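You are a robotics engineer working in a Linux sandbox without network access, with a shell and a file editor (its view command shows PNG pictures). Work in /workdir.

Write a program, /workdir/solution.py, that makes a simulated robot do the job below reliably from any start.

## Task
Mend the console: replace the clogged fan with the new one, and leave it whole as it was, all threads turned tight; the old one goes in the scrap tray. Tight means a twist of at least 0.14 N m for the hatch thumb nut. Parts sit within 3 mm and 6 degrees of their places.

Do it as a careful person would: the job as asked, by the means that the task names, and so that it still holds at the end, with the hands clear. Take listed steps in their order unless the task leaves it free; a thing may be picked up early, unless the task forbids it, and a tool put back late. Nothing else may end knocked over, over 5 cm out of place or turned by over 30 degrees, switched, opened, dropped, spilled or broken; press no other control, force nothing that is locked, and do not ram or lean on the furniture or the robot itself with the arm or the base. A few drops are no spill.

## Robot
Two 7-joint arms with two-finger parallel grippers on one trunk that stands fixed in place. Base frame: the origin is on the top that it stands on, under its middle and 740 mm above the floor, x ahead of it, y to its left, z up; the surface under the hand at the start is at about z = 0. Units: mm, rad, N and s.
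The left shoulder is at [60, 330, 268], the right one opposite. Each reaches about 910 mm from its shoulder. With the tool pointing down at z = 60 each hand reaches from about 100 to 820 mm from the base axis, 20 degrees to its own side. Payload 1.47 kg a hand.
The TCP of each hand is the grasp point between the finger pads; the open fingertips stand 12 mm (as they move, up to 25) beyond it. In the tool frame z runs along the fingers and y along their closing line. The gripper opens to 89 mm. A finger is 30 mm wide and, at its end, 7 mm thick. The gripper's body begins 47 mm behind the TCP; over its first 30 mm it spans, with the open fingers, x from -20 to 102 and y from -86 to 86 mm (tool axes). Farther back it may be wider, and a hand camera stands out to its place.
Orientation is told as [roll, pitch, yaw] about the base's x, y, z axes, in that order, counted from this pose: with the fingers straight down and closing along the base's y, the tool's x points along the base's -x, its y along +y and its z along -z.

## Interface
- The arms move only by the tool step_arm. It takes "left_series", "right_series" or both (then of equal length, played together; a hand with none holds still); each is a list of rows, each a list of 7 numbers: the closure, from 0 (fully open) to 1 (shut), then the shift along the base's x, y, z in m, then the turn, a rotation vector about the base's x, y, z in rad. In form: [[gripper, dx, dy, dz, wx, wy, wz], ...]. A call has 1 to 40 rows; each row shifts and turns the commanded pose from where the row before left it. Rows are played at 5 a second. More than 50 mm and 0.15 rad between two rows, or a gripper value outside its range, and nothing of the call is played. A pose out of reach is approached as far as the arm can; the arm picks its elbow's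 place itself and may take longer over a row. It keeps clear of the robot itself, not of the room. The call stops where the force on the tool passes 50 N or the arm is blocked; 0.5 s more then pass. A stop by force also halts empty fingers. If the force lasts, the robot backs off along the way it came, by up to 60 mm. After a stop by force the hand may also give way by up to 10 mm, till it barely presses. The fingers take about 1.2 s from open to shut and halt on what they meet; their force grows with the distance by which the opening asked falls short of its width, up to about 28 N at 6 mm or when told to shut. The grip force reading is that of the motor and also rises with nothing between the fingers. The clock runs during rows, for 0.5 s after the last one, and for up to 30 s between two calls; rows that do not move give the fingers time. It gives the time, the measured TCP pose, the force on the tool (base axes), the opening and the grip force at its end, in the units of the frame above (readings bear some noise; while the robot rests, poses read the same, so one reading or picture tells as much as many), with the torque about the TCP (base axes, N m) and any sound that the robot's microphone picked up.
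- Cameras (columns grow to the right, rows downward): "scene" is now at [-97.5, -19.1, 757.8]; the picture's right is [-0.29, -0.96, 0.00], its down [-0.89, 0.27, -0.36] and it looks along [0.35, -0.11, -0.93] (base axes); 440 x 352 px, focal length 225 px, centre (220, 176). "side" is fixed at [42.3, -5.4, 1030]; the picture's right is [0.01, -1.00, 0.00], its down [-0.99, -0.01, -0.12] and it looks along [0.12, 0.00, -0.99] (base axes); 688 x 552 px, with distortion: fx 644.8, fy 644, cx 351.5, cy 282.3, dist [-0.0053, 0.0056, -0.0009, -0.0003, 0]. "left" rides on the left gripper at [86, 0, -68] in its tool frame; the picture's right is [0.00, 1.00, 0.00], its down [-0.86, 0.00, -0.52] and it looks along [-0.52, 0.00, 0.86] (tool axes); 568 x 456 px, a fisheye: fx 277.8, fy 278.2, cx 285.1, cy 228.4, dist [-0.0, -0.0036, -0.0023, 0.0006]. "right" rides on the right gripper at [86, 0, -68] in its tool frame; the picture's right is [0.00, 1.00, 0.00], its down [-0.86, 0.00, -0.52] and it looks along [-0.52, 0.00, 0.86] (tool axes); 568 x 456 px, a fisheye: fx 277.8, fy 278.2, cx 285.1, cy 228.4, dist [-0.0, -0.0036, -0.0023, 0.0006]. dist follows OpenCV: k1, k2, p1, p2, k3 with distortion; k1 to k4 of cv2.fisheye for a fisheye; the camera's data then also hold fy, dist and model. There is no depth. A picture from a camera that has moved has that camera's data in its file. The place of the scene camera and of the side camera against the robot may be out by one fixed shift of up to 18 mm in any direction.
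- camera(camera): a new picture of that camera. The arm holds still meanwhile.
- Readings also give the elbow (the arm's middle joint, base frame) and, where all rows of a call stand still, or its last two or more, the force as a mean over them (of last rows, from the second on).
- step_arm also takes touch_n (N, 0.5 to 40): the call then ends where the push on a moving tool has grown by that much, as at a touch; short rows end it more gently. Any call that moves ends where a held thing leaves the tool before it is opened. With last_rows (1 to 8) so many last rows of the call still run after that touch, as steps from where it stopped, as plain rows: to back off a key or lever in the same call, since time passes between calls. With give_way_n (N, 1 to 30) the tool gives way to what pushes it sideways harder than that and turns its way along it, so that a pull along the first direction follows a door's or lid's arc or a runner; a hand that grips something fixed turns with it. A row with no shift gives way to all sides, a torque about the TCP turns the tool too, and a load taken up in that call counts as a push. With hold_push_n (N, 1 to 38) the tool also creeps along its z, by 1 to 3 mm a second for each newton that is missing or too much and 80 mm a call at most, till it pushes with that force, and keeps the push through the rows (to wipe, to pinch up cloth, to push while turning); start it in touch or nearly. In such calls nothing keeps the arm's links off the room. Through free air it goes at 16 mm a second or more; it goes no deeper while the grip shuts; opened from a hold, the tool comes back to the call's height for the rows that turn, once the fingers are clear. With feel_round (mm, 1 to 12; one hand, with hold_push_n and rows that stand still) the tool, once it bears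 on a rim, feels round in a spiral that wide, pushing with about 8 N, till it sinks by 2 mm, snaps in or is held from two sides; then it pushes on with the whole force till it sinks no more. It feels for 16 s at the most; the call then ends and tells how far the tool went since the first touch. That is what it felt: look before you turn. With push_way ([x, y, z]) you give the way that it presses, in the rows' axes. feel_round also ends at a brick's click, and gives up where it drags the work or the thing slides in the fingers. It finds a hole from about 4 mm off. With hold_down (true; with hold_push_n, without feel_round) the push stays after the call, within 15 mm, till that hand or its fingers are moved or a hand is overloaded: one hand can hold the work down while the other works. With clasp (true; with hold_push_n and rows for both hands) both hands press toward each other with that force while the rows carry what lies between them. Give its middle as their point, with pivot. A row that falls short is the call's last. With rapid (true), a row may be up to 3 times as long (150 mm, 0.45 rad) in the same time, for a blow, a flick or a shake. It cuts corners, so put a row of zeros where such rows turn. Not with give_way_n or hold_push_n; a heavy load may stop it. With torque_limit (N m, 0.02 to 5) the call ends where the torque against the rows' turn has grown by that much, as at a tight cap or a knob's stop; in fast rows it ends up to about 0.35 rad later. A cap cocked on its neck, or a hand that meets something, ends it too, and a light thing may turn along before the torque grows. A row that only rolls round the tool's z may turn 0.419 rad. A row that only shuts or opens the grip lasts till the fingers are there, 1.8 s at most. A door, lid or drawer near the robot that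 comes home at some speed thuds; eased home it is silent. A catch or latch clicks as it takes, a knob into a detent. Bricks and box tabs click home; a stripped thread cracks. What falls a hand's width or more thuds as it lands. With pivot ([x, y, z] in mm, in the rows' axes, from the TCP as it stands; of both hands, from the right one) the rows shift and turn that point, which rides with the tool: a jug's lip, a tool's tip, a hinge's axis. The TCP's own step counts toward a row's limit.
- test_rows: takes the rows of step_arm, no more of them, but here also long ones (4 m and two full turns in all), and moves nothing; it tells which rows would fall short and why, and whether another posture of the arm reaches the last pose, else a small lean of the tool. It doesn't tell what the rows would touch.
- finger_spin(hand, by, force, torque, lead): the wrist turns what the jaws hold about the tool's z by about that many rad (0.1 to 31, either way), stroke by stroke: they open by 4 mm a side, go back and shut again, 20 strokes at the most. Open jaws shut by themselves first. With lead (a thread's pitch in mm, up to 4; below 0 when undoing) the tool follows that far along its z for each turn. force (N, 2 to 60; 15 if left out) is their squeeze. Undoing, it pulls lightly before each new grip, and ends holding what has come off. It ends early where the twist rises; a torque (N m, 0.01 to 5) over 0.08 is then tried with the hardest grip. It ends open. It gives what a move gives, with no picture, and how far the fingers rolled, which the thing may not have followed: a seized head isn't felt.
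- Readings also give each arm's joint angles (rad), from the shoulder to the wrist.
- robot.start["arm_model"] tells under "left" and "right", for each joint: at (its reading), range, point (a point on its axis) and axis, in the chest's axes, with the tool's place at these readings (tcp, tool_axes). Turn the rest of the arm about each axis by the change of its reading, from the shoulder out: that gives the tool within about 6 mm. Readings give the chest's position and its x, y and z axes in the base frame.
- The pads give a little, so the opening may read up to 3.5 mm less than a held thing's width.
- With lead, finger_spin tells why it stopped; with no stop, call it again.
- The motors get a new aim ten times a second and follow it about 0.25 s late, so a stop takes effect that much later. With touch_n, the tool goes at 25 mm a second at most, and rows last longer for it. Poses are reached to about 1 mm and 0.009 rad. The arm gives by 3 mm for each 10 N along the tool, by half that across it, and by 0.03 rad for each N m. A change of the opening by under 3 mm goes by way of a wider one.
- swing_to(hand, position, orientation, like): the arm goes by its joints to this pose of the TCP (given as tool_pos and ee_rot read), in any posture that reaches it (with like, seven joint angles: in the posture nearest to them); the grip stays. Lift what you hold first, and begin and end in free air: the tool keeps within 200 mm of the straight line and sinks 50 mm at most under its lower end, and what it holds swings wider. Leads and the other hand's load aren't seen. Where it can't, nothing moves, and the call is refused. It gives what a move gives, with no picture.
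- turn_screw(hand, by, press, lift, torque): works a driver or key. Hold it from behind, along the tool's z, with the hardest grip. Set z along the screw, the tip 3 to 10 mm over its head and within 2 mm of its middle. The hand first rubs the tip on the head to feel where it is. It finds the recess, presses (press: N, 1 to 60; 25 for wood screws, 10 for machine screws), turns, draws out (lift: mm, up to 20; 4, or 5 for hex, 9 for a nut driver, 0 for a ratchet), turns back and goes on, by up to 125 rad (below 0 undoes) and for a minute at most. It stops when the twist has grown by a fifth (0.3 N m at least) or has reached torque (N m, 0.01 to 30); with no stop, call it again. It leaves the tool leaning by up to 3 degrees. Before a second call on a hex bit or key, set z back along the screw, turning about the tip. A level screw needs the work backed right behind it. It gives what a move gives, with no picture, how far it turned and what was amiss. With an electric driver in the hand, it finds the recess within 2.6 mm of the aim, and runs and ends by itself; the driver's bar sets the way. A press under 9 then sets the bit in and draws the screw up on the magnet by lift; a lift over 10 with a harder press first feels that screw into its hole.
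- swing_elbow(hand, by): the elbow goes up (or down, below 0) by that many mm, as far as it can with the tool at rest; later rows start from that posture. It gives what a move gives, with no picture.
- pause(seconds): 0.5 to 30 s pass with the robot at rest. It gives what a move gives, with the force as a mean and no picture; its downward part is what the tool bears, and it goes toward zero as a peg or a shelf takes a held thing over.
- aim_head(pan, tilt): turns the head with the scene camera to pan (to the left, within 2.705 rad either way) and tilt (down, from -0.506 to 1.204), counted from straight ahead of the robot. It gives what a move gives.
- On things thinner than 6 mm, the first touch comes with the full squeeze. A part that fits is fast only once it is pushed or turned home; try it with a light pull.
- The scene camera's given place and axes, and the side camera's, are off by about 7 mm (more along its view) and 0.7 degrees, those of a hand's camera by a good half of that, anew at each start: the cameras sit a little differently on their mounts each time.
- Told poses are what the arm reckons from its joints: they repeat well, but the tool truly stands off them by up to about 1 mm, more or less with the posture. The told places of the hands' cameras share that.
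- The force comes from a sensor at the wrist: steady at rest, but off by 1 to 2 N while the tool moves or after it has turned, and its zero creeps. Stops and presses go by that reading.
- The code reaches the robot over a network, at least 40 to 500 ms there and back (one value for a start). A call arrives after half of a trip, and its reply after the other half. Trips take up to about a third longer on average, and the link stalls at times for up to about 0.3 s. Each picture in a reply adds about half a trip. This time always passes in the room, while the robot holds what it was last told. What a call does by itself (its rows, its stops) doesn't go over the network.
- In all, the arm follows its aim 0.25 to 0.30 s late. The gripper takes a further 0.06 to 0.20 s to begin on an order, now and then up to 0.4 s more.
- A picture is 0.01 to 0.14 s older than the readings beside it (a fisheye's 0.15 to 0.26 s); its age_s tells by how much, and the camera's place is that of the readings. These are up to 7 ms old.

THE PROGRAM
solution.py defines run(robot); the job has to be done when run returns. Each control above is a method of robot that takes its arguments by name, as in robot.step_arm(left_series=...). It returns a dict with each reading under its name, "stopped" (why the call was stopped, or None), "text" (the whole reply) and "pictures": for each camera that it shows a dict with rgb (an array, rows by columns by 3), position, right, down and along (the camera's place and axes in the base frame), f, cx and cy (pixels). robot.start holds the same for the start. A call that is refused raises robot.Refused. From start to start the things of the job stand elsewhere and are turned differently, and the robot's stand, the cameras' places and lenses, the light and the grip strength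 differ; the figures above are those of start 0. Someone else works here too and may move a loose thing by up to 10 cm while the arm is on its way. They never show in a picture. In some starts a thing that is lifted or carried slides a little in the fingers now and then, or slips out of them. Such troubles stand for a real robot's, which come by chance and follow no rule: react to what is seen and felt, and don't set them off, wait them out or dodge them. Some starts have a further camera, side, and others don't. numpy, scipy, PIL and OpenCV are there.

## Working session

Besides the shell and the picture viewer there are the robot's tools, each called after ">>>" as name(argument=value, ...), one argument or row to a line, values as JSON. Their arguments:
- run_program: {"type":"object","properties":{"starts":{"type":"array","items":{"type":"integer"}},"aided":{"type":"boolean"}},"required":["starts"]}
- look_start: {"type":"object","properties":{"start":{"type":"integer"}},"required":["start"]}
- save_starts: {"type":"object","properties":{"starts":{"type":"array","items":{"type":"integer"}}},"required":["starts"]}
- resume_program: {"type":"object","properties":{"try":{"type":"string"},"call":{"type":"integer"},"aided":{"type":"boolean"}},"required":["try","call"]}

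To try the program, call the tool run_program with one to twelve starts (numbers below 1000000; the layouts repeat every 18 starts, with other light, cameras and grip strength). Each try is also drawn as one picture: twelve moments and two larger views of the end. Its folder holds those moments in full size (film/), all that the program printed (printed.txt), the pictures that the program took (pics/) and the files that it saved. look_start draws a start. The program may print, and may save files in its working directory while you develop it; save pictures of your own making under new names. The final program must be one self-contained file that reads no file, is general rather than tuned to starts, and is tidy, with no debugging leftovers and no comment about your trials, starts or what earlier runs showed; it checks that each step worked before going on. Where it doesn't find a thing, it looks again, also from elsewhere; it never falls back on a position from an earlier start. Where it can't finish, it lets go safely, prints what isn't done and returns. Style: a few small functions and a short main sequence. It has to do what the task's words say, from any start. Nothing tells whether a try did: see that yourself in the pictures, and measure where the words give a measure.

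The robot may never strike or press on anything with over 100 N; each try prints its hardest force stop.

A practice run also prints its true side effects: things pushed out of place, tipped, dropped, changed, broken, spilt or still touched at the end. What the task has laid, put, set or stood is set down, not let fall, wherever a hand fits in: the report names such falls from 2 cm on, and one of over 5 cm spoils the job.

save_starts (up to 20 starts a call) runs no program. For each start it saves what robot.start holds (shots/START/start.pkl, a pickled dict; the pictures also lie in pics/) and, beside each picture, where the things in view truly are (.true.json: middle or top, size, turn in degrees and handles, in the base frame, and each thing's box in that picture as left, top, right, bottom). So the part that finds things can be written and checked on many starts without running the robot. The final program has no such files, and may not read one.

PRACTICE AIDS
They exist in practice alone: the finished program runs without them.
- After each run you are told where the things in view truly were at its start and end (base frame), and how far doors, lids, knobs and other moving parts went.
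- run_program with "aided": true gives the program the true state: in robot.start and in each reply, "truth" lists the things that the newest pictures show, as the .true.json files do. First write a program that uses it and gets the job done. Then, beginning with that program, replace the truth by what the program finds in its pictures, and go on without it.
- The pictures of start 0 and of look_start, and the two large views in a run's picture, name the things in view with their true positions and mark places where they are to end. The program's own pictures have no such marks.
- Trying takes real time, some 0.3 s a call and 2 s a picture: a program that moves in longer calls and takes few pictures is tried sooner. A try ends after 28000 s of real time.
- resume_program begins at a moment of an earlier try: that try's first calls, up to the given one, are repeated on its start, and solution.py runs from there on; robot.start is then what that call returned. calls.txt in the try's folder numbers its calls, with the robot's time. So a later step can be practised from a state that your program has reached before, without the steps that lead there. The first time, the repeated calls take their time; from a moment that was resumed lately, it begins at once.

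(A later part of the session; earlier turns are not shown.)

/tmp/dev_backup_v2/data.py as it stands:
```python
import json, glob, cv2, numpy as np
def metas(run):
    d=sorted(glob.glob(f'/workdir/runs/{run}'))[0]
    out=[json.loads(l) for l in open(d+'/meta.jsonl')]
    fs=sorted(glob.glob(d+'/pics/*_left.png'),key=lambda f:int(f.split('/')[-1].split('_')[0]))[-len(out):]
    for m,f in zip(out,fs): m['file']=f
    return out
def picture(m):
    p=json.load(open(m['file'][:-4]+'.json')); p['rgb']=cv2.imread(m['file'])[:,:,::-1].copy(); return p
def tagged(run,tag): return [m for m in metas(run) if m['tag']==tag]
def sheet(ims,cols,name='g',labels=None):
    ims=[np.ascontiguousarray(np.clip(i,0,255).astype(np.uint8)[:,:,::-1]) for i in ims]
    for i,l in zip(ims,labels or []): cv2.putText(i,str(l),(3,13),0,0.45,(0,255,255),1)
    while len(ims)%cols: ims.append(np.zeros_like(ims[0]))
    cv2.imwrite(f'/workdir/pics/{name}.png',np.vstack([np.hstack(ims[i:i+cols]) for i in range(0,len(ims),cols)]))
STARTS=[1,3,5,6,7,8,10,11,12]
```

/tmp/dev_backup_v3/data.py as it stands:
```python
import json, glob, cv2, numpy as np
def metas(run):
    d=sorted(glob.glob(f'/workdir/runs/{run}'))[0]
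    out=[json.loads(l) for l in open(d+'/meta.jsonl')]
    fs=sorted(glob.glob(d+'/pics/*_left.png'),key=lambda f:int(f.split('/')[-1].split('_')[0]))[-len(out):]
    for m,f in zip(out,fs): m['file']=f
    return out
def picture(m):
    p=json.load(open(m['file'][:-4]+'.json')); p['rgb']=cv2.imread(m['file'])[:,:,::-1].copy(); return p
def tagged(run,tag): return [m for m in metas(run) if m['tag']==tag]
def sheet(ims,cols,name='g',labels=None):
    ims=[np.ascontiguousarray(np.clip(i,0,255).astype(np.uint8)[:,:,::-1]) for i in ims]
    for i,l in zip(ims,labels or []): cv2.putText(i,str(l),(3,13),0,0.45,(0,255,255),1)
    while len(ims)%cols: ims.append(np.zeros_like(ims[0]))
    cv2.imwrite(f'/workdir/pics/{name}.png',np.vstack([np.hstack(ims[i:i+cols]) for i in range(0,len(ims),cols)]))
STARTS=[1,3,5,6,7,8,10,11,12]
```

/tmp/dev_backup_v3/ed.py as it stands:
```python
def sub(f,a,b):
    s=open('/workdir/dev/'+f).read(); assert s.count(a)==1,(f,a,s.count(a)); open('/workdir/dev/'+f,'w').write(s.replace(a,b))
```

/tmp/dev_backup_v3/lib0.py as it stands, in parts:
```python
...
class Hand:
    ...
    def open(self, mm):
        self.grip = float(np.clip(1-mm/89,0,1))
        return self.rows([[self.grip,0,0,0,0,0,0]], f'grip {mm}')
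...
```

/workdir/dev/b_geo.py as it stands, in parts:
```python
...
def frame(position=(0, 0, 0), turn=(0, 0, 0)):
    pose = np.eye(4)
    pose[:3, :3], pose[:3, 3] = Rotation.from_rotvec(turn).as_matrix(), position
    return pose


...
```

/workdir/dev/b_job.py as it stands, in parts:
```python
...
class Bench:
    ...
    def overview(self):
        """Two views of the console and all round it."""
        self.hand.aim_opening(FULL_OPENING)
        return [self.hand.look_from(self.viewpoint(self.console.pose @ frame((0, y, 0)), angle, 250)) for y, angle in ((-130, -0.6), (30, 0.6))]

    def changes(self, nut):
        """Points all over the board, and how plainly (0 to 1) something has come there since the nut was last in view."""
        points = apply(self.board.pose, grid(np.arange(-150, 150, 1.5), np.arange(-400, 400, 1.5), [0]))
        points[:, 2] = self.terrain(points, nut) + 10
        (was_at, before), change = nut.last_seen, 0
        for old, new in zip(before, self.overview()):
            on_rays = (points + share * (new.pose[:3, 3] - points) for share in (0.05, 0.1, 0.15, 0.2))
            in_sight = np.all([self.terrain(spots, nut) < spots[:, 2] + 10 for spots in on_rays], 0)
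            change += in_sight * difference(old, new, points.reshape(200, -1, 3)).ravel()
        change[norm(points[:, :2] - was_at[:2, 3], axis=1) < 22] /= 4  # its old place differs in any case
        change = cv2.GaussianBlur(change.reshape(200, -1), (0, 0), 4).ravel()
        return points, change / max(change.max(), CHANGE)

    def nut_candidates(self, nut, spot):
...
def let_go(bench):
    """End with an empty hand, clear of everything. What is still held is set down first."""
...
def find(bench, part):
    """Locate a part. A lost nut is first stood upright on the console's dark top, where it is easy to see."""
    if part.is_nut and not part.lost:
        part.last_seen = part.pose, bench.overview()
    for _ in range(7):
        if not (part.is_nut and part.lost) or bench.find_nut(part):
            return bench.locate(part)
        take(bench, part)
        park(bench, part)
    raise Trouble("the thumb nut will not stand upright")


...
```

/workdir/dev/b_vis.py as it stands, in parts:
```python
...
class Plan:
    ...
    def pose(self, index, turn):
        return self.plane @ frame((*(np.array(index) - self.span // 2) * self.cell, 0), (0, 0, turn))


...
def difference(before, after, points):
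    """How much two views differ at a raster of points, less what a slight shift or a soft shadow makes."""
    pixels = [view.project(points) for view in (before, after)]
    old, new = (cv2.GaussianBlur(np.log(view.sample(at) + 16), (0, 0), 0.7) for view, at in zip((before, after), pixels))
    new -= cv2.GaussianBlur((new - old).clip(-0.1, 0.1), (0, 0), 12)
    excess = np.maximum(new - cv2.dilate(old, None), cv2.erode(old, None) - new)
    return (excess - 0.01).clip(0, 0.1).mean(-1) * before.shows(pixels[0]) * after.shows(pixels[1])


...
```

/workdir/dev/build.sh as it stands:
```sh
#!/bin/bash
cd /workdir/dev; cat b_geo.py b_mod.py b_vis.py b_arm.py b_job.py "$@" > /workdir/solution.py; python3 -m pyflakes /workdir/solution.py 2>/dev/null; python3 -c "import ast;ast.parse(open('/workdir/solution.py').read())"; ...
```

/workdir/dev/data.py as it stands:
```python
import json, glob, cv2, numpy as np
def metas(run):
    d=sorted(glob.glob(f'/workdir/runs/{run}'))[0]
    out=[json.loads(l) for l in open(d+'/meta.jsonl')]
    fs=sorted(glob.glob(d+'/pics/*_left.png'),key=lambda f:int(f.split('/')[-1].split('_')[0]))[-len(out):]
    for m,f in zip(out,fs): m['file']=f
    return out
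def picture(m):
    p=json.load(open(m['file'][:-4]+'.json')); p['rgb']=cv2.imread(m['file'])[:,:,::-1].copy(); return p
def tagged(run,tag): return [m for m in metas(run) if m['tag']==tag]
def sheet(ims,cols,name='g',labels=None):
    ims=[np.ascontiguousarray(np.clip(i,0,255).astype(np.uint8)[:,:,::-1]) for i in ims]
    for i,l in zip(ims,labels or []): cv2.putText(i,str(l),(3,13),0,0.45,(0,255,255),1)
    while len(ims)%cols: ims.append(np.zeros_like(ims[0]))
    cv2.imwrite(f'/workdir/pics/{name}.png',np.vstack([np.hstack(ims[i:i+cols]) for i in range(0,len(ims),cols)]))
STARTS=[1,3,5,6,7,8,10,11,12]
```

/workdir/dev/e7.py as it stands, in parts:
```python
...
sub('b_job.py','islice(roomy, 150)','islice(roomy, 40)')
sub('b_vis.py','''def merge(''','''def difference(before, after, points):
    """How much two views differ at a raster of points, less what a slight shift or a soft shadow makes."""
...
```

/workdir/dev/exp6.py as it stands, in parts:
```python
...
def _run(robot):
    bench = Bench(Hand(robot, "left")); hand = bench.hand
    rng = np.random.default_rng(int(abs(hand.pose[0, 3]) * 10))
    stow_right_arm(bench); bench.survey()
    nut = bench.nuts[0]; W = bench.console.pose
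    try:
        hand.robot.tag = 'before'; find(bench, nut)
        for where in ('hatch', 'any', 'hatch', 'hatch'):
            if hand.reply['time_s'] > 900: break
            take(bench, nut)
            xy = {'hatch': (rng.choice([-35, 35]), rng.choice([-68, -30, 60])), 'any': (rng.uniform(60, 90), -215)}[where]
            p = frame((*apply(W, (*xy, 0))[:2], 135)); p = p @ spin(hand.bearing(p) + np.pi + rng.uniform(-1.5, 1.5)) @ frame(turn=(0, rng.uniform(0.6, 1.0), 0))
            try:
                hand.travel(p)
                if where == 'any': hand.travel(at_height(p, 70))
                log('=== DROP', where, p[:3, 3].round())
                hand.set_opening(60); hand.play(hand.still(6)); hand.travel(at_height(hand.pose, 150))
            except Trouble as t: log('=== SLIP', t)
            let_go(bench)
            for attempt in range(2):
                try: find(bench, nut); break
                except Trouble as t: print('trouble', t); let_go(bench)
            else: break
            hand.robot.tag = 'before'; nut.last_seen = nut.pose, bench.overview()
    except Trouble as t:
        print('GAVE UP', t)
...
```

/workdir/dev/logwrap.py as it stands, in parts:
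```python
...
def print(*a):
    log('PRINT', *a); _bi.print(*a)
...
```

View /workdir/pics/g.png

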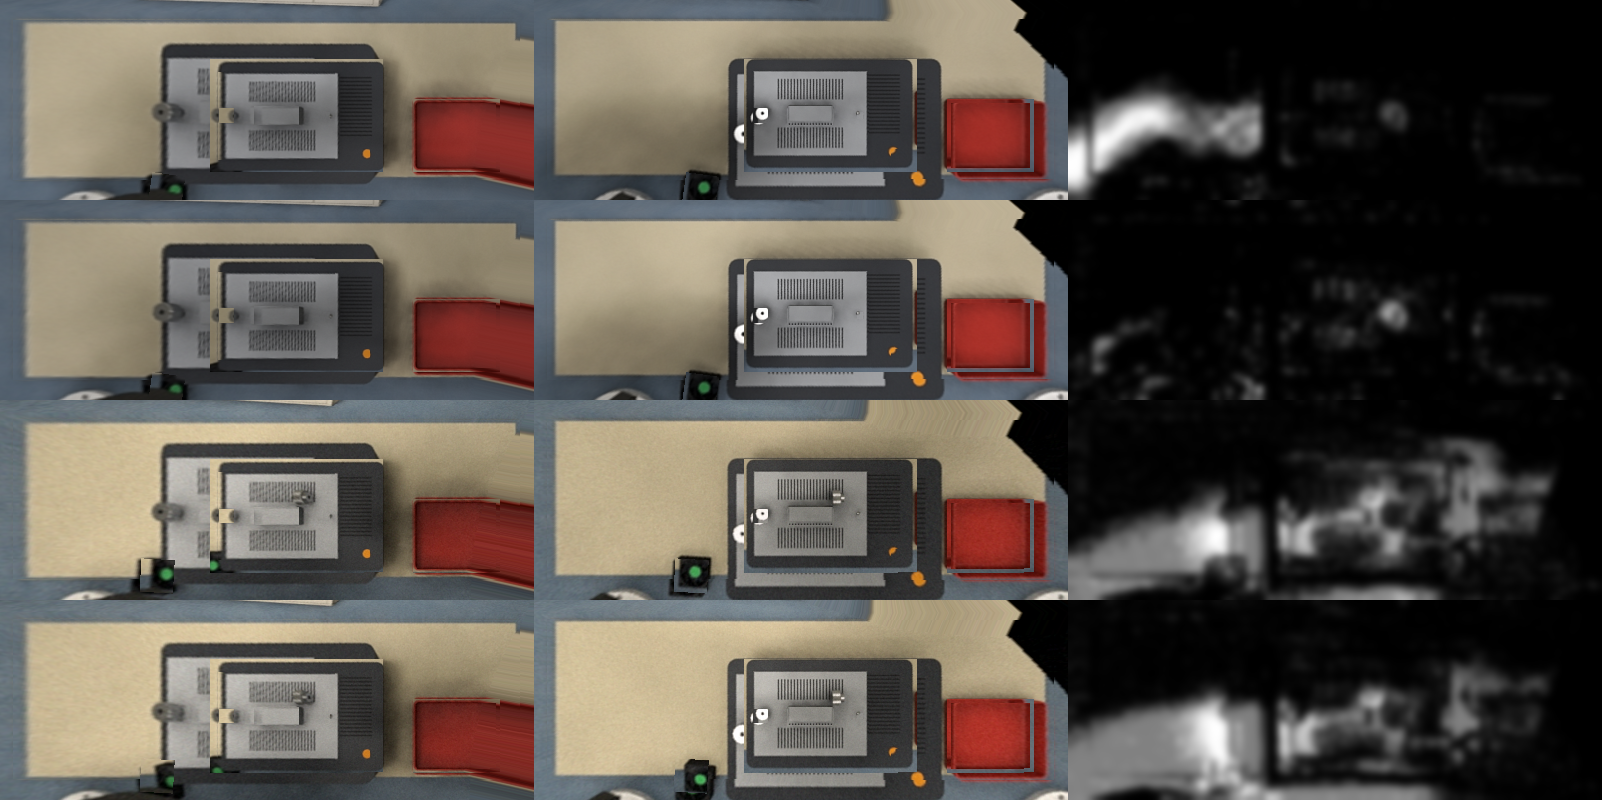

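```bash
cd /workdir/dev; cat > t70.py <<'E'
from base import *
ims=[]
for run in sys.argv[1:]:
  ms=metas(run)
  bef=[i for i,m in enumerate(ms) if m['tag']=='before' and m['state']['left_tool_pos'][2]>240][:2]
  aft=[i for i,m in enumerate(ms) if m['tag']=='after'][:2]
  for i in (bef[0],aft[0],bef[1],aft[1]):
    m=ms[i]; print(run,m['n'],m['state']['left_tool_pos'],m['state']['left_elbow'],m['state']['left_joint angles'])
    ims.append(cv2.resize(picture(m)['rgb'],None,fx=.7,fy=.7,interpolation=cv2.INTER_AREA))
sheet(ims,4)
E
python3 t70.py 030_start54 030_start69
```

```text
030_start54 29 [235.9, -84.7, 256.2] [65.8, 300.9, 564.0] [0.932, -0.082, 0.23, 2.049, 0.019, 1.173, -0.618]
030_start54 55 [236.2, -85.1, 256.1] [72.0, 304.1, 564.0] [1.216, -0.08, -0.044, 2.051, -0.005, 1.171, -0.599]
030_start54 31 [236.4, 75.5, 255.3] [-37.0, 402.1, 540.1] [0.723, -0.588, 0.197, 2.482, 0.12, 1.241, 0.482]
030_start54 57 [235.8, 75.2, 256.0] [-8.1, 424.2, 542.1] [0.951, -0.578, 0.01, 2.484, 0.012, 1.234, 0.588]
030_start69 28 [238.3, -84.9, 255.9] [71.0, 301.0, 564.1] [1.098, -0.073, 0.066, 2.042, 0.002, 1.176, -0.602]
030_start69 56 [238.1, -86.1, 256.1] [83.0, 141.1, 496.9] [1.651, 0.557, -0.794, 1.365, -2.744, -1.381, 2.236]
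030_start69 30 [237.1, 75.1, 256.4] [-18.8, 414.9, 541.8] [0.862, -0.576, 0.086, 2.478, 0.049, 1.237, 0.555]
030_start69 59 [237.1, 74.8, 256.2] [-12.1, 189.0, 520.0] [2.367, 0.592, -1.881, 2.054, -2.564, -1.337, 3.051]
```

View /workdir/pics/g.png

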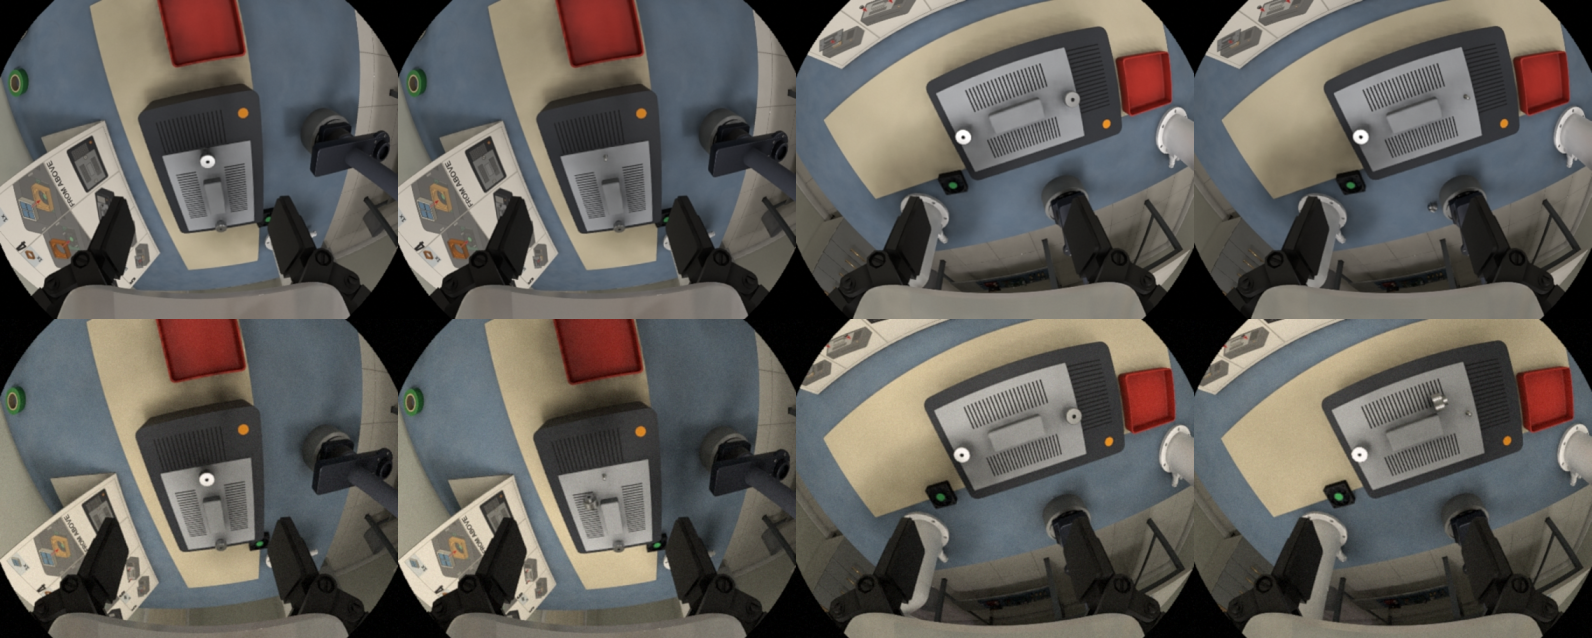

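```bash
cd /workdir/dev; python3 - <<'E'
import glob,json
for d in sorted(glob.glob('/workdir/runs/02[3-9]*/meta.jsonl'))+sorted(glob.glob('/workdir/runs/03*/meta.jsonl')):
    ms=[json.loads(l) for l in open(d)]
    f=[(m['n'],m['tag']) for m in ms if m['state']['left_joint angles'][5]<0]
    if f: print(d,len(ms),len(f),f[0],f[-1])
E
python3 - <<'E'
import sys,os; sys.path.insert(0,'/workdir/dev'); os.chdir('/workdir/dev')
from ed import sub
sub('b_vis.py', "    new -= cv2.GaussianBlur((new - old).clip(-0.1, 0.1), (0, 0), 12)\n", "    new -= cv2.medianBlur(np.uint8((new - old + 1).clip(0, 2) * 127.5), 25) / 127.5 - 1\n")
E
python3 t69.py 029_start54 030_start54 030_start69
```

```text
/workdir/runs/027_start67/meta.jsonl 71 4 (111, 'far') (120, 'confirm')
/workdir/runs/028_start66/meta.jsonl 73 2 (51, 'find thumb nut') (54, 'find thumb nut')
/workdir/runs/030_start69/meta.jsonl 24 8 (56, 'after') (85, 'near')
029_start54 0.7s [194.39 -29.24  87.  ] [([189.0, -31.0, 88.0], 51)] there 1.00 elsewhere 0.18
030_start54 0.6s [240.94 -20.67  87.  ] [([-6.0, 72.0, 11.0], 90)] there 0.00 elsewhere 0.57
030_start54 0.6s [242.44 -20.67  87.  ] [([-6.0, 72.0, 11.0], 90)] there 0.00 elsewhere 0.57
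030_start69 0.6s [257.73   3.01  87.  ] [([264.0, 4.0, 88.0], 90)] there 1.00 elsewhere 0.42
030_start69 0.6s [147.77 214.27  30.95] [([264.0, 4.0, 88.0], 90)] there 0.88 elsewhere 1.00
```

View /workdir/pics/g.png

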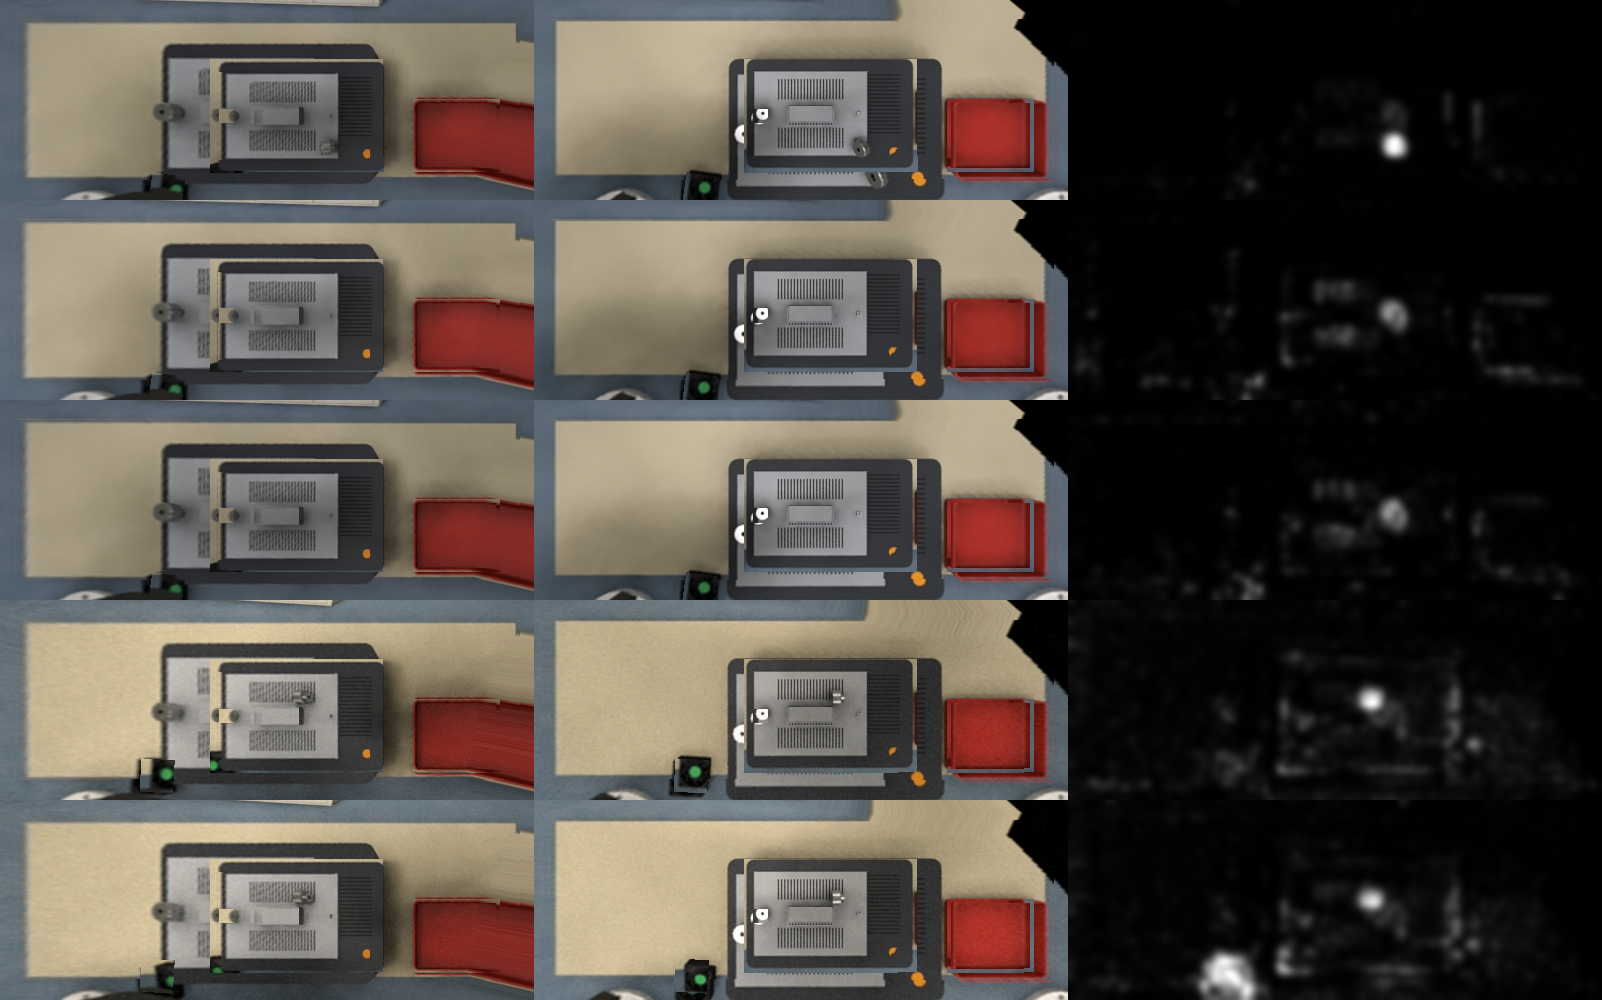

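```bash
cd /workdir/dev; python3 - <<'E'
from ed import sub
sub('b_job.py', '''        change[norm(points[:, :2] - was_at[:2, 3], axis=1) < 22] /= 4  # its old place differs in any case
''', '''        for pose, radius in ((was_at, 22), (was_at, 22), *product(self.failed_grasps, [45])):  # where it has been, or was not
            change[norm(points[:, :2] - pose[:2, 3], axis=1) < radius] /= 2
''')
sub('b_job.py', '''        for pose, radius in ((was_at, 22), (was_at, 22), *product(self.failed_grasps, [45])):  # where it has been, or was not
            change[norm(points[:, :2] - pose[:2, 3], axis=1) < radius] /= 2
''', '''        change[norm(points[:, :2] - was_at[:2, 3], axis=1) < 22] /= 4  # its old place differs in any case
        for grasp in self.failed_grasps:
            change[norm(points[:, :2] - grasp[:2, 3], axis=1) < 45] /= 2
''')
sub('b_job.py', '''        part.last_seen = part.pose, bench.overview()
''', '''        part.last_seen, bench.failed_grasps = (part.pose, bench.overview()), []
''')
sub('exp6.py', "rng.uniform(-1.5, 1.5)) @ frame(turn=(0, rng.uniform(0.6, 1.0), 0))", "rng.uniform(-0.8, 0.8)) @ frame(turn=(0, rng.uniform(0.55, 0.8), 0))")
sub('exp6.py', "for attempt in range(2):", "for attempt in range(3):")
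sub('exp6.py', "except Trouble as t: print('trouble', t); let_go(bench)", "except Trouble as t:\n                    print('trouble', t); let_go(bench)\n                    if 'nowhere' in str(t): return")
E
./build.sh logwrap.py exp6.py; python3 t69.py 030_start69
```

```text
1266 /workdir/solution.py
030_start69 0.7s [257.73   3.01  87.  ] [([264.0, 4.0, 88.0], 90)] there 1.00 elsewhere 0.42
030_start69 0.7s [147.77 214.27  30.95] [([264.0, 4.0, 88.0], 90)] there 0.88 elsewhere 1.00
```

>>> run_program(
  starts=[66,69],
  aided=true,
)

```text
start 66: the program ran to its end; ended at 937 s after 320 calls; force stops 0; side effects: none; picture: runs/031_start66/film.png
truly, at the start (base frame, mm): new fan middle [305.0, 318.0, 14.0], turned 70.0 degrees; service hatch middle [287.0, 95.0, 83.0], turned -90.0 degrees; hatch thumb nut middle [287.0, 170.0, 85.0], turned -90.0 degrees; hatch thumb nut middle [287.0, 20.0, 85.0], turned -90.0 degrees; scrap tray top [257.0, -175.0, 10.0], turned -90.0 degrees; console leaflet middle [597.0, 118.0, 133.0], turned -90.0 degrees; game console middle [287.0, 65.0, 47.0], turned -90.0 degrees; insulating tape middle [660.0, -210.0, 10.0], turned -90.0 degrees; beige kit board middle [312.0, 110.0, 3.0], turned -90.0 degrees; scrap tray middle [257.0, -175.0, 20.0], turned -90.0 degrees; mug middle [630.0, -350.0, 48.0], turned -50.0 degrees
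truly, at the end (base frame, mm): new fan middle [305.0, 318.0, 14.0], turned 70.0 degrees; service hatch middle [287.0, 95.0, 84.0], turned -90.0 degrees; hatch thumb nut middle [287.0, 170.0, 85.0], turned -90.0 degrees; hatch thumb nut middle [321.0, -33.0, 83.0], turned -71.0 degrees; scrap tray top [257.0, -175.0, 10.0], turned -90.0 degrees; game console middle [287.0, 65.0, 47.0], turned -90.0 degrees; beige kit board middle [312.0, 110.0, 3.0], turned -90.0 degrees; console leaflet middle [597.0, 118.0, 133.0], turned -90.0 degrees; scrap tray middle [257.0, -175.0, 20.0], turned -90.0 degrees

start 69: the program ran to its end; ended at 997 s after 484 calls; force stops 0; side effects: none; picture: runs/031_start69/film.png
truly, at the start (base frame, mm): new fan middle [147.0, 224.0, 14.0], turned 177.0 degrees; service hatch middle [237.0, 45.0, 83.0], turned -90.0 degrees; hatch thumb nut middle [237.0, 120.0, 85.0], turned -90.0 degrees; hatch thumb nut middle [237.0, -30.0, 85.0], turned -90.0 degrees; scrap tray top [207.0, -225.0, 10.0], turned -90.0 degrees; game console middle [237.0, 15.0, 47.0], turned -90.0 degrees; console leaflet middle [540.0, 169.0, 133.0], turned -97.0 degrees; beige kit board middle [262.0, 60.0, 3.0], turned -90.0 degrees; scrap tray middle [207.0, -225.0, 20.0], turned -90.0 degrees; insulating tape middle [610.0, -260.0, 10.0], turned -90.0 degrees
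truly, at the end (base frame, mm): new fan middle [147.0, 224.0, 14.0], turned 177.0 degrees; service hatch middle [237.0, 45.0, 84.0], turned -90.0 degrees; hatch thumb nut middle [237.0, 120.0, 85.0], turned -90.0 degrees; hatch thumb nut middle [281.0, -92.0, 83.0], turned -106.0 degrees; scrap tray top [207.0, -225.0, 10.0], turned -90.0 degrees; game console middle [237.0, 15.0, 47.0], turned -90.0 degrees; beige kit board middle [262.0, 60.0, 3.0], turned -90.0 degrees; console leaflet middle [540.0, 169.0, 133.0], turned -97.0 degrees; scrap tray middle [207.0, -225.0, 20.0], turned -90.0 degrees
trouble the fingers did not get down to the thumb nut
trouble the arm was stopped: stopped in row 8 (left hand): the held thing left the tool; the commanded pose is now the measured one
```

```bash
cd /workdir/dev; for s in 66 69; do echo "--- $s"; grep -h '> change\|> cand\|> find_nut\|===\|PRINT\|plan_grasp' ../runs/031_start$s/log.txt | sed 's/\[237.0, 120.0, 85.0\], -90.0, 0//; s/\[287.0, 170.0, 85.0\], -90.0, 0//; s/\.0\b//g' | cut -c1-170 | head -70; done
```

```text
--- 66
   > plan_grasp [286.9 19 103.5] yaw 25.8 tilt 0 roll -1.75 0.0s
=== DROP hatch [322.  26. 135.]
   > change peak [313.  23.  87.] 1.00 true [304.  20.  88.] there 0.58 elsewhere 0.35
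   > candidates at [313.  23.] 0.35 t90 [301.7 26.2 77] yaw -60 ; 0.32 t180 [302.7 21.2 77] yaw 0 ; 0.27 t90 [345.7 15.2 74] yaw -165 10s
   > find_nut False t90 [301.7 26.2 77] yaw -60 TRUE [(), ([304, 20, 88], 37, 90)] 11.5s
   > plan_grasp [305.7 21.3 111.5] yaw 129.7 tilt 20.1 roll 0.02 0.0s
   > change peak [308. -28.  84.] 1.00 true [307. -27.  83.] there 0.99 elsewhere 0.27
   > candidates at [308. -28.] 0.75 t180 [306.9 -28.8 74] yaw 0 ; 0.57 t0 [306.9 -28.8 74] yaw 0 ; 0.27 t0 [207.9 -124.8 6] yaw 0 9s
   > find_nut False t180 [306.9 -28.8 74] yaw 0 TRUE [(), ([307, -27, 83], 15, 180)] 11.0s
   > plan_grasp [310.1 -34.3 104.5] yaw 120 tilt 20.1 roll -0.08 0.0s
   > change peak [315. -31.  84.] 1.00 true [315. -29.  85.] there 0.99 elsewhere 0.46
   > candidates at [315. -31.] 0.64 t90 [322.4 -30.9 74] yaw 180 ; 0.46 t90 [322.4 -29.9 74] yaw 165 ; 0.27 t180 [289.4 51.1 77] yaw 0 9s
   > find_nut False t90 [322.4 -30.9 74] yaw 180 TRUE [(), ([315, -29, 85], 90, 90)] 10.6s
   > plan_grasp [328.8 -30.9 104.5] yaw 180 tilt 20.1 roll 0.93 0.0s
   > change peak [335. -29.  84.] 1.00 true [333. -30.  83.] there 1.00 elsewhere 0.52
   > candidates at [335. -29.] 0.72 t0 [332.9 -30.5 74] yaw 0 ; 0.67 t180 [332.9 -30.5 74] yaw 0 ; 0.27 t180 [287.9 52.5 77] yaw 0 8s
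   > find_nut True t0 [332.9 -30.5 74] yaw 0 TRUE [(), ([333, -30, 83], 105, 0)] 9.6s
   > plan_grasp [332.7 -30.1 100.5] yaw -157 tilt 0 roll 1.32 0.0s
=== DROP any [ 362. -121.  135.]
   > change peak [ 367. -130.   16.] 1.00 true [ 368. -131.   17.] there 1.00 elsewhere 0.25
   > candidates at [ 367. -130.] 0.33 t0 [368.4 -127.1 6] yaw 0 ; 0.33 t180 [368.4 -127.1 6] yaw 0 ; 0.30 t90 [296.4 -110.1 10] yaw 90 5s
   > find_nut False t0 [368.4 -127.1 6] yaw 0 TRUE [(), ([368, -131, 17], 6, 47)] 6.3s
   > plan_grasp [368.4 -127.1 32.5] yaw -150 tilt 0 roll 1.50 0.0s
   > change peak [353. -48.  84.] 1.00 true [349. -43.  84.] there 0.73 elsewhere 0.23
   > candidates at [353. -48.] 0.59 t49 [350.8 -38.5 74] yaw -105 ; 0.57 t49 [349.8 -38.5 74] yaw -90 ; 0.27 t90 [254.8 -106.5 6] yaw 90 7s
   > find_nut False t49 [350.8 -38.5 74] yaw -105 TRUE [(), ([349, -43, 84], 6, 48)] 8.4s
   > plan_grasp [352.5 -32.4 104.5] yaw -105 tilt 20.1 roll 2.20 0.0s
   > change peak [359. -30.  84.] 1.00 true [352. -31.  83.] there 0.69 elsewhere 0.20
   > candidates at [359. -30.] 0.77 t0 [351.9 -32.6 74] yaw 0 ; 0.64 t180 [351.9 -32.6 74] yaw 0 ; 0.26 t49 [262.9 -96.6 6] yaw -45 9s
   > find_nut True t0 [351.9 -32.6 74] yaw 0 TRUE [(), ([352, -31, 83], 26, 0)] 10.2s
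   > plan_grasp [351.9 -32.2 100.5] yaw -142.8 tilt 0 roll 1.54 0.0s
=== DROP hatch [322.  26. 135.]
   > change peak [326.  22.  87.] 1.00 true [327.  19.  88.] there 0.97 elsewhere 0.41
   > candidates at [326.  22.] 0.44 t49 [324.2 22.6 77] yaw -45 ; 0.33 t49 [325.2 24.6 77] yaw -60 ; 0.26 t49 [302.2 18.6 77] yaw -120 8s
   > find_nut False t49 [324.2 22.6 77] yaw -45 TRUE [(), ([327, 19, 88], -80, 47)] 9.3s
   > plan_grasp [328.7 18.1 107.5] yaw 135 tilt 20.1 roll 0.07 0.0s
   > change peak [330. -35.  84.] 1.00 true [339. -30.  85.] there 0.64 elsewhere 0.69
   > candidates at [330. -35.] 0.61 t90 [332.4 -31.4 74] yaw 0 ; 0.42 t90 [341.4 -30.4 74] yaw 180 ; 0.27 t180 [329.4 -9.4 74] yaw 0 8s
   > find_nut False t90 [332.4 -31.4 74] yaw 0 TRUE [(), ([339, -30, 85], -89, 90)] 9.2s
   > plan_grasp [326.1 -31.4 104.5] yaw 0 tilt 20.1 roll -2.21 0.0s
   > change peak [326. -37.  84.] 1.00 true [331. -31.  83.] there 0.82 elsewhere 0.22
   > candidates at [326. -37.] 0.78 t0 [330.9 -31.9 74] yaw 0 ; 0.66 t180 [330.9 -31.9 74] yaw 0 ; 0.28 t90 [340.9 12.1 74] yaw 0 8s
   > find_nut True t0 [330.9 -31.9 74] yaw 0 TRUE [(), ([331, -31, 83], 75, 0)] 9.6s
   > plan_grasp [330.6 -31.6 100.5] yaw -157.1 tilt 0 roll 1.33 0.0s
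=== DROP hatch [322.  26. 135.]
   > change peak [319.  20.  87.] 1.00 true [319.  18.  88.] there 0.99 elsewhere 0.31
   > candidates at [319.  20.] 0.42 t49 [318.7 23.1 77] yaw -75 ; 0.36 t49 [318.7 23.1 77] yaw -90 ; 0.31 t90 [340.7 14.1 77] yaw 0 11s
   > find_nut False t49 [318.7 23.1 77] yaw -75 TRUE [(), ([319, 18, 88], -45, 48)] 12.5s
   > plan_grasp [317.7 26.7 106.1] yaw -75 tilt 11.5 roll 2.70 0.0s
   > change peak [314. -44.  84.] 0.90 true [321. -33.  83.] there 0.60 elsewhere 0.70
   > candidates at [314. -44.] 0.74 t0 [320.9 -34.3 74] yaw 0 ; 0.64 t180 [320.9 -34.3 74] yaw 0 ; 0.28 t90 [264.9 -94.3 6] yaw -75 9s
   > find_nut True t0 [320.9 -34.3 74] yaw 0 TRUE [(), ([321, -33, 83], -71, 0)] 10.6s
--- 69
   > plan_grasp [237.6 -30.1 103.5] yaw 29.4 tilt 0 roll -1.52 0.0s
=== DROP hatch [272.  15. 135.]
   > change peak [280.  -8.  87.] 1.00 true [281.   2.  88.] there 0.80 elsewhere 0.51
   > candidates at [280.  -8.] 0.27 t180 [289 -1.6 77] yaw 0 ; 0.27 t49 [255 -30.6 77] yaw -60 ; 0.27 t49 [255 -30.6 77] yaw -60 9s
   > find_nut False t180 [289 -1.6 77] yaw 0 TRUE [(), ([281, 2, 88], -177, 47)] 10.7s
   > plan_grasp [292.2 -7.1 107.5] yaw 120 tilt 20.1 roll -0.08 0.0s
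   > change peak [297. -93.  84.] 1.00 true [295. -95.  85.] there 0.99 elsewhere 0.34
   > candidates at [297. -93.] 0.68 t90 [300.7 -90.1 74] yaw -135 ; 0.39 t90 [298.7 -88.1 74] yaw -120 ; 0.28 t90 [206.7 -143.1 6] yaw -90 9s
   > find_nut False t90 [300.7 -90.1 74] yaw -135 TRUE [(), ([295, -95, 85], 135, 90)] 10.2s
   > plan_grasp [296.2 -94.6 104.5] yaw 45 tilt 20.1 roll -1.29 0.1s
   > change peak [292. -90.  84.] 1.00 true [292. -90.  83.] there 1.00 elsewhere 0.31
   > candidates at [292. -90.] 0.85 t180 [292.2 -90.1 74] yaw 0 ; 0.64 t0 [292.2 -90.1 74] yaw 0 ; 0.27 t90 [249.2 -143.1 6] yaw -105 10s
   > find_nut False t180 [292.2 -90.1 74] yaw 0 TRUE [(), ([292, -90, 83], 146, 180)] 11.3s
   > plan_grasp [295.4 -95.6 104.5] yaw 120 tilt 20.1 roll 0.02 0.0s
   > change peak [292. -95.  84.] 1.00 true [291. -94.  85.] there 1.00 elsewhere 0.38
   > candidates at [292. -95.] 0.60 t90 [292.2 -99.6 74] yaw 90 ; 0.43 t90 [292.2 -99.6 74] yaw 105 ; 0.29 t49 [226.2 -144.6 6] yaw -60 9s
   > find_nut False t90 [292.2 -99.6 74] yaw 90 TRUE [(), ([291, -94, 85], -178, 90)] 10.3s
   > plan_grasp [292.2 -106 104.5] yaw 90 tilt 20.1 roll -0.49 0.0s
   > change peak [292. -92.  84.] 1.00 true [292. -92.  83.] there 1.00 elsewhere 0.35
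   > candidates at [292. -92.] 0.83 t0 [292.2 -91.6 74] yaw 0 ; 0.68 t180 [292.2 -91.6 74] yaw 0 ; 0.26 t49 [290.2 -37.6 74] yaw -15 9s
   > find_nut True t0 [292.2 -91.6 74] yaw 0 TRUE [(), ([292, -92, 83], -106, 0)] 10.9s
   > plan_grasp [292.4 -91.4 100.5] yaw 148 tilt 0 roll 0.51 0.0s
=== DROP any [ 312. -170.  135.]
   > change peak [ 313. -165.   16.] 1.00 true [ 316. -167.   17.] there 0.98 elsewhere 0.27
   > candidates at [ 313. -165.] 0.33 t0 [316.3 -166.1 6] yaw 0 ; 0.31 t180 [314.3 -174.1 6] yaw 0 ; 0.30 t90 [244.3 -157.1 10] yaw 90 7s
   > find_nut False t0 [316.3 -166.1 6] yaw 0 TRUE [(), ([316, -167, 17], -156, 90)] 7.5s
   > plan_grasp [316.3 -166.1 32.5] yaw 120 tilt 0 roll 0.05 0.0s
   > change peak [ 285. -149.   16.] 0.90 true [301. -92.  85.] there 0.61 elsewhere 0.90
   > candidates at [ 285. -149.] 0.45 t90 [297.8 -85.6 74] yaw -60 ; 0.36 t90 [300.8 -84.6 74] yaw -75 ; 0.31 t180 [308.8 -103.6 74] yaw 0 6s
   > find_nut False t90 [297.8 -85.6 74] yaw -60 TRUE [(), ([301, -92, 85], -149, 90)] 7.7s
   > plan_grasp [299.6 -88.8 103.1] yaw 120 tilt 11.5 roll 0.00 0.0s
   > change peak [ 285. -147.   16.] 0.94 true [301. -89.  83.] there 0.54 elsewhere 0.94
   > candidates at [ 285. -147.] 0.71 t180 [301.8 -89.1 74] yaw 0 ; 0.53 t0 [301.8 -89.1 74] yaw 0 ; 0.33 t0 [249.8 -166.1 6] yaw 0 7s
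   > find_nut False t180 [301.8 -89.1 74] yaw 0 TRUE [(), ([301, -89, 83], 167, 180)] 8.0s
   > plan_grasp [301.8 -95.5 104.5] yaw 90 tilt 20.1 roll -0.52 0.0s
   > change peak [ 307. -104.   84.] 0.86 true [301. -93.  85.] there 0.61 elsewhere 0.81
   > candidates at [ 307. -104.] 0.56 t90 [302.2 -99.6 74] yaw 90 ; 0.41 t90 [302.2 -99.6 74] yaw 75 ; 0.28 t90 [235.2 -156.6 6] yaw 90 7s
   > find_nut False t90 [302.2 -99.6 74] yaw 90 TRUE [(), ([301, -93, 85], 180, 90)] 8.3s
   > plan_grasp [302.2 -103.3 103.1] yaw 90 tilt 11.5 roll -0.51 0.0s
   > change peak [309. -77.  84.] 1.00 true [301. -88.  83.] there 0.53 elsewhere 0.80
   > candidates at [309. -77.] 0.81 t0 [300.7 -87.6 74] yaw 0 ; 0.66 t180 [300.7 -87.6 74] yaw 0 ; 0.29 t90 [229.7 -144.6 6] yaw -90 7s
   > find_nut True t0 [300.7 -87.6 74] yaw 0 TRUE [(), ([301, -88, 83], -164, 0)] 8.6s
   > plan_grasp [301.4 -87.6 100.5] yaw 143.8 tilt 0 roll 0.41 0.0s
=== DROP hatch [202. 105. 135.]
   > change peak [224.  93.  87.] 1.00 true [223.  96.  86.] there 0.99 elsewhere 0.21
   > candidates at [224.  93.] 0.54 t0 [223.3 95.7 77] yaw 0 ; 0.45 t180 [223.3 96.7 77] yaw 0 ; 0.32 t90 [202.3 43.7 74] yaw 90 13s
   > find_nut False t0 [223.3 95.7 77] yaw 0 TRUE [(), ([223, 96, 86], -174, 0)] 14.6s
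   > plan_grasp [223.3 86.9 108.4] yaw 90 tilt 28.6 roll -0.59 0.3s
PRINT trouble the fingers did not get down to the thumb nut
   > change peak [224.  93.  87.] 1.00 true [223.  96.  86.] there 0.99 elsewhere 0.52
   > candidates at [224.  93.] 0.58 t0 [223.3 95.7 77] yaw 0 ; 0.48 t180 [223.3 95.7 77] yaw 0 ; 0.29 t90 [206.3 24.7 77] yaw 90 14s
   > find_nut False t0 [223.3 95.7 77] yaw 0 TRUE [(), ([223, 96, 86], -174, 0)] 15.7s
   > plan_grasp [224.8 104.5 108.4] yaw 80.3 tilt 28.6 roll -0.80 0.6s
PRINT trouble the arm was stopped: stopped in row 8 (left hand): the held thing left the tool; the commanded pose is now the measured one
   > change peak [225. -23.  87.] 1.00 true [223. -27.  86.] there 0.97 elsewhere 0.24
   > candidates at [225. -23.] 0.72 t180 [223.5 -26.8 77] yaw 0 ; 0.55 t0 [223.5 -27.8 77] yaw 0 ; 0.28 t0 [243.5 1.2 77] yaw 0 12s
   > find_nut False t180 [223.5 -26.8 77] yaw 0 TRUE [(), ([223, -27, 86], 155, 180)] 14.0s
   > plan_grasp [229 -29.9 107.5] yaw 150 tilt 20.1 roll 0.61 0.0s
   > change peak [277. -89.  84.] 1.00 true [282. -83.  85.] there 0.84 elsewhere 0.53
   > candidates at [277. -89.] 0.62 t90 [283.2 -89.6 74] yaw 90 ; 0.53 t90 [282.2 -89.6 74] yaw 75 ; 0.29 t90 [212.2 -142.6 6] yaw -90 9s
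   > find_nut False t90 [283.2 -89.6 74] yaw 90 TRUE [(), ([282, -83, 85], 177, 90)] 11.1s
   > plan_grasp [283.2 -96 104.5] yaw 90 tilt 20.1 roll -0.48 0.0s
   > change peak [276. -99.  84.] 1.00 true [281. -92.  83.] there 0.70 elsewhere 0.42
   > candidates at [276. -99.] 0.82 t0 [281.7 -92.1 74] yaw 0 ; 0.67 t180 [281.7 -91.1 74] yaw 0 ; 0.29 t90 [242.7 -143.1 6] yaw -90 8s
   > find_nut True t0 [281.7 -92.1 74] yaw 0 TRUE [(), ([281, -92, 83], -106, 0)] 9.3s
```

```bash
cd /workdir/dev; cp -r /workdir/dev /tmp/dev_backup_v4; awk 'length>125 {print FILENAME":"FNR": "length": "$0}' b_geo.py b_mod.py b_vis.py b_arm.py b_job.py; cat build.sh; python3 undefined.py
```

```text
b_mod.py:3: 129: EDGE = np.dtype([(name, float, 3) for name in ("at", "along", "out", "face", "colour")] + [("side", float, 2), ("feature", int)])
b_mod.py:72: 135:     return np.array([((x, y, z), (-b, a, 0), (a, b, 0), (a, b, 0), colour, side, 0) for (x, y), (a, b) in zip(points, outwards)], EDGE)
b_mod.py:125: 130:     vents, rim = rectangle((46.125, 25.125), 68, DARK, (15, -115), 6, 1.125), rectangle((85, 130), 68, ANY, (0, -30), 10, 18, FAR)
b_mod.py:186: 132:     return Thing("air duct", edges, [block(28.6, 28.6, 16), block(26, 26, 12)], QUARTER, 57.2, 23.6, console, frame((0, 0, 43)), 11,
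b_vis.py:85: 134:         pixel, ahead, outside = (view.project(apply(self.pose, edges["at"] + 0.2 * way)) for way in (0, edges["along"], edges["out"]))
b_vis.py:124: 127:             self.responses[colour, sector] = np.float32((across - np.abs(along) / 2) / (np.abs(across) + np.abs(along) + 0.03))
b_vis.py:132: 126:                    for (i, j), sector, colour in zip(cells.tolist(), sectors.tolist(), edges["colour"].tolist())) / len(edges)
b_vis.py:143: 133:     plan, turns = Plan(view, near @ lift, extent, radius, cell), np.linspace(-angle, angle, 2 * int(angle * radius / cell / 1.5) + 3)
b_vis.py:214: 129:     """From sightings of one level thing at a known height: how the camera sits on the hand, the thing's pose, and the misfit."""
b_arm.py:56: 126:             times = np.r_[np.linspace(0, 1 - tail, count + 1), 1] if tail < 0.5 and step > 3 else np.linspace(0, 1, count + 1)
b_arm.py:58: 134:             rows += [[self.closure, *(shift * dt / 1000), *turn_of(b @ inv(a))] for dt, a, b in zip(np.diff(times), turns, turns[1:])]
b_job.py:23: 135:         return [other for other in (self.board, self.tray, self.console, *self.parts) if other is not thing and other.pose is not None]
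b_job.py:28: 130:         return np.max([np.maximum(leaflet, np.zeros(len(points))), *(thing.heights(points) for thing in self.others(without))], 0)
b_job.py:42: 137:         return view.without(other.hull for other in self.others(thing) if height(other.hull[:, 2]) > top - 1 or other.kind == thing.kind)
b_job.py:46: 133:         return thing not in self.parts or has_tint(view, thing, pose) and self.terrain(pose[None, :3, 3], thing)[0] < pose[2, 3] + 20
b_job.py:129: 144:         return [self.hand.look_from(self.viewpoint(self.console.pose @ frame((0, y, 0)), angle, 250)) for y, angle in ((-130, -0.6), (30, 0.6))]
b_job.py:154: 136:                 if rating > 0.2 and pose[0, 3] > 115 and abs(np.median(self.terrain(apply(pose, patch((8, 8))), nut)) - pose[2, 3]) < 4:
b_job.py:158: 131:         """Seek a lost nut where the scene has changed, where it was, and all round the console. Tells whether it surely stands."""
b_job.py:198: 129:         console.pose = max(ways_round, key=lambda pose: Sighting(view.without([hatch.hull]), console.edges, pose, RESTING).score)
b_job.py:238: 130:     """The plainest grasp that works: square to the part, with the wrist away from the arm's foot, and not one that has failed."""
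b_job.py:247: 131:         failures = sum(distance(grasp, failed) < 10 and norm(turn_of(inv(grasp) @ failed)) < 0.1 for failed in bench.failed_grasps)
b_job.py:329: 130:     spots = sorted((spot for spot in spots if NEAREST < hand.radius(spot) < FARTHEST), key=lambda spot: distance(spot, hand.pose))
b_job.py:356: 128:     found = best_of(Sighting(view, part.edges, view.hand_pose @ raised(bench.hold, -slid), leeway) for slid in range(-3, 15, 3))
#!/bin/bash
cd /workdir/dev; cat b_geo.py b_mod.py b_vis.py b_arm.py b_job.py "$@" > /workdir/solution.py; python3 -m pyflakes /workdir/solution.py 2>/dev/null; python3 -c "import ast;ast.parse(open('/workdir/solution.py').read())"; wc -l /workdir/solution.py
unused set()
longest 210
```

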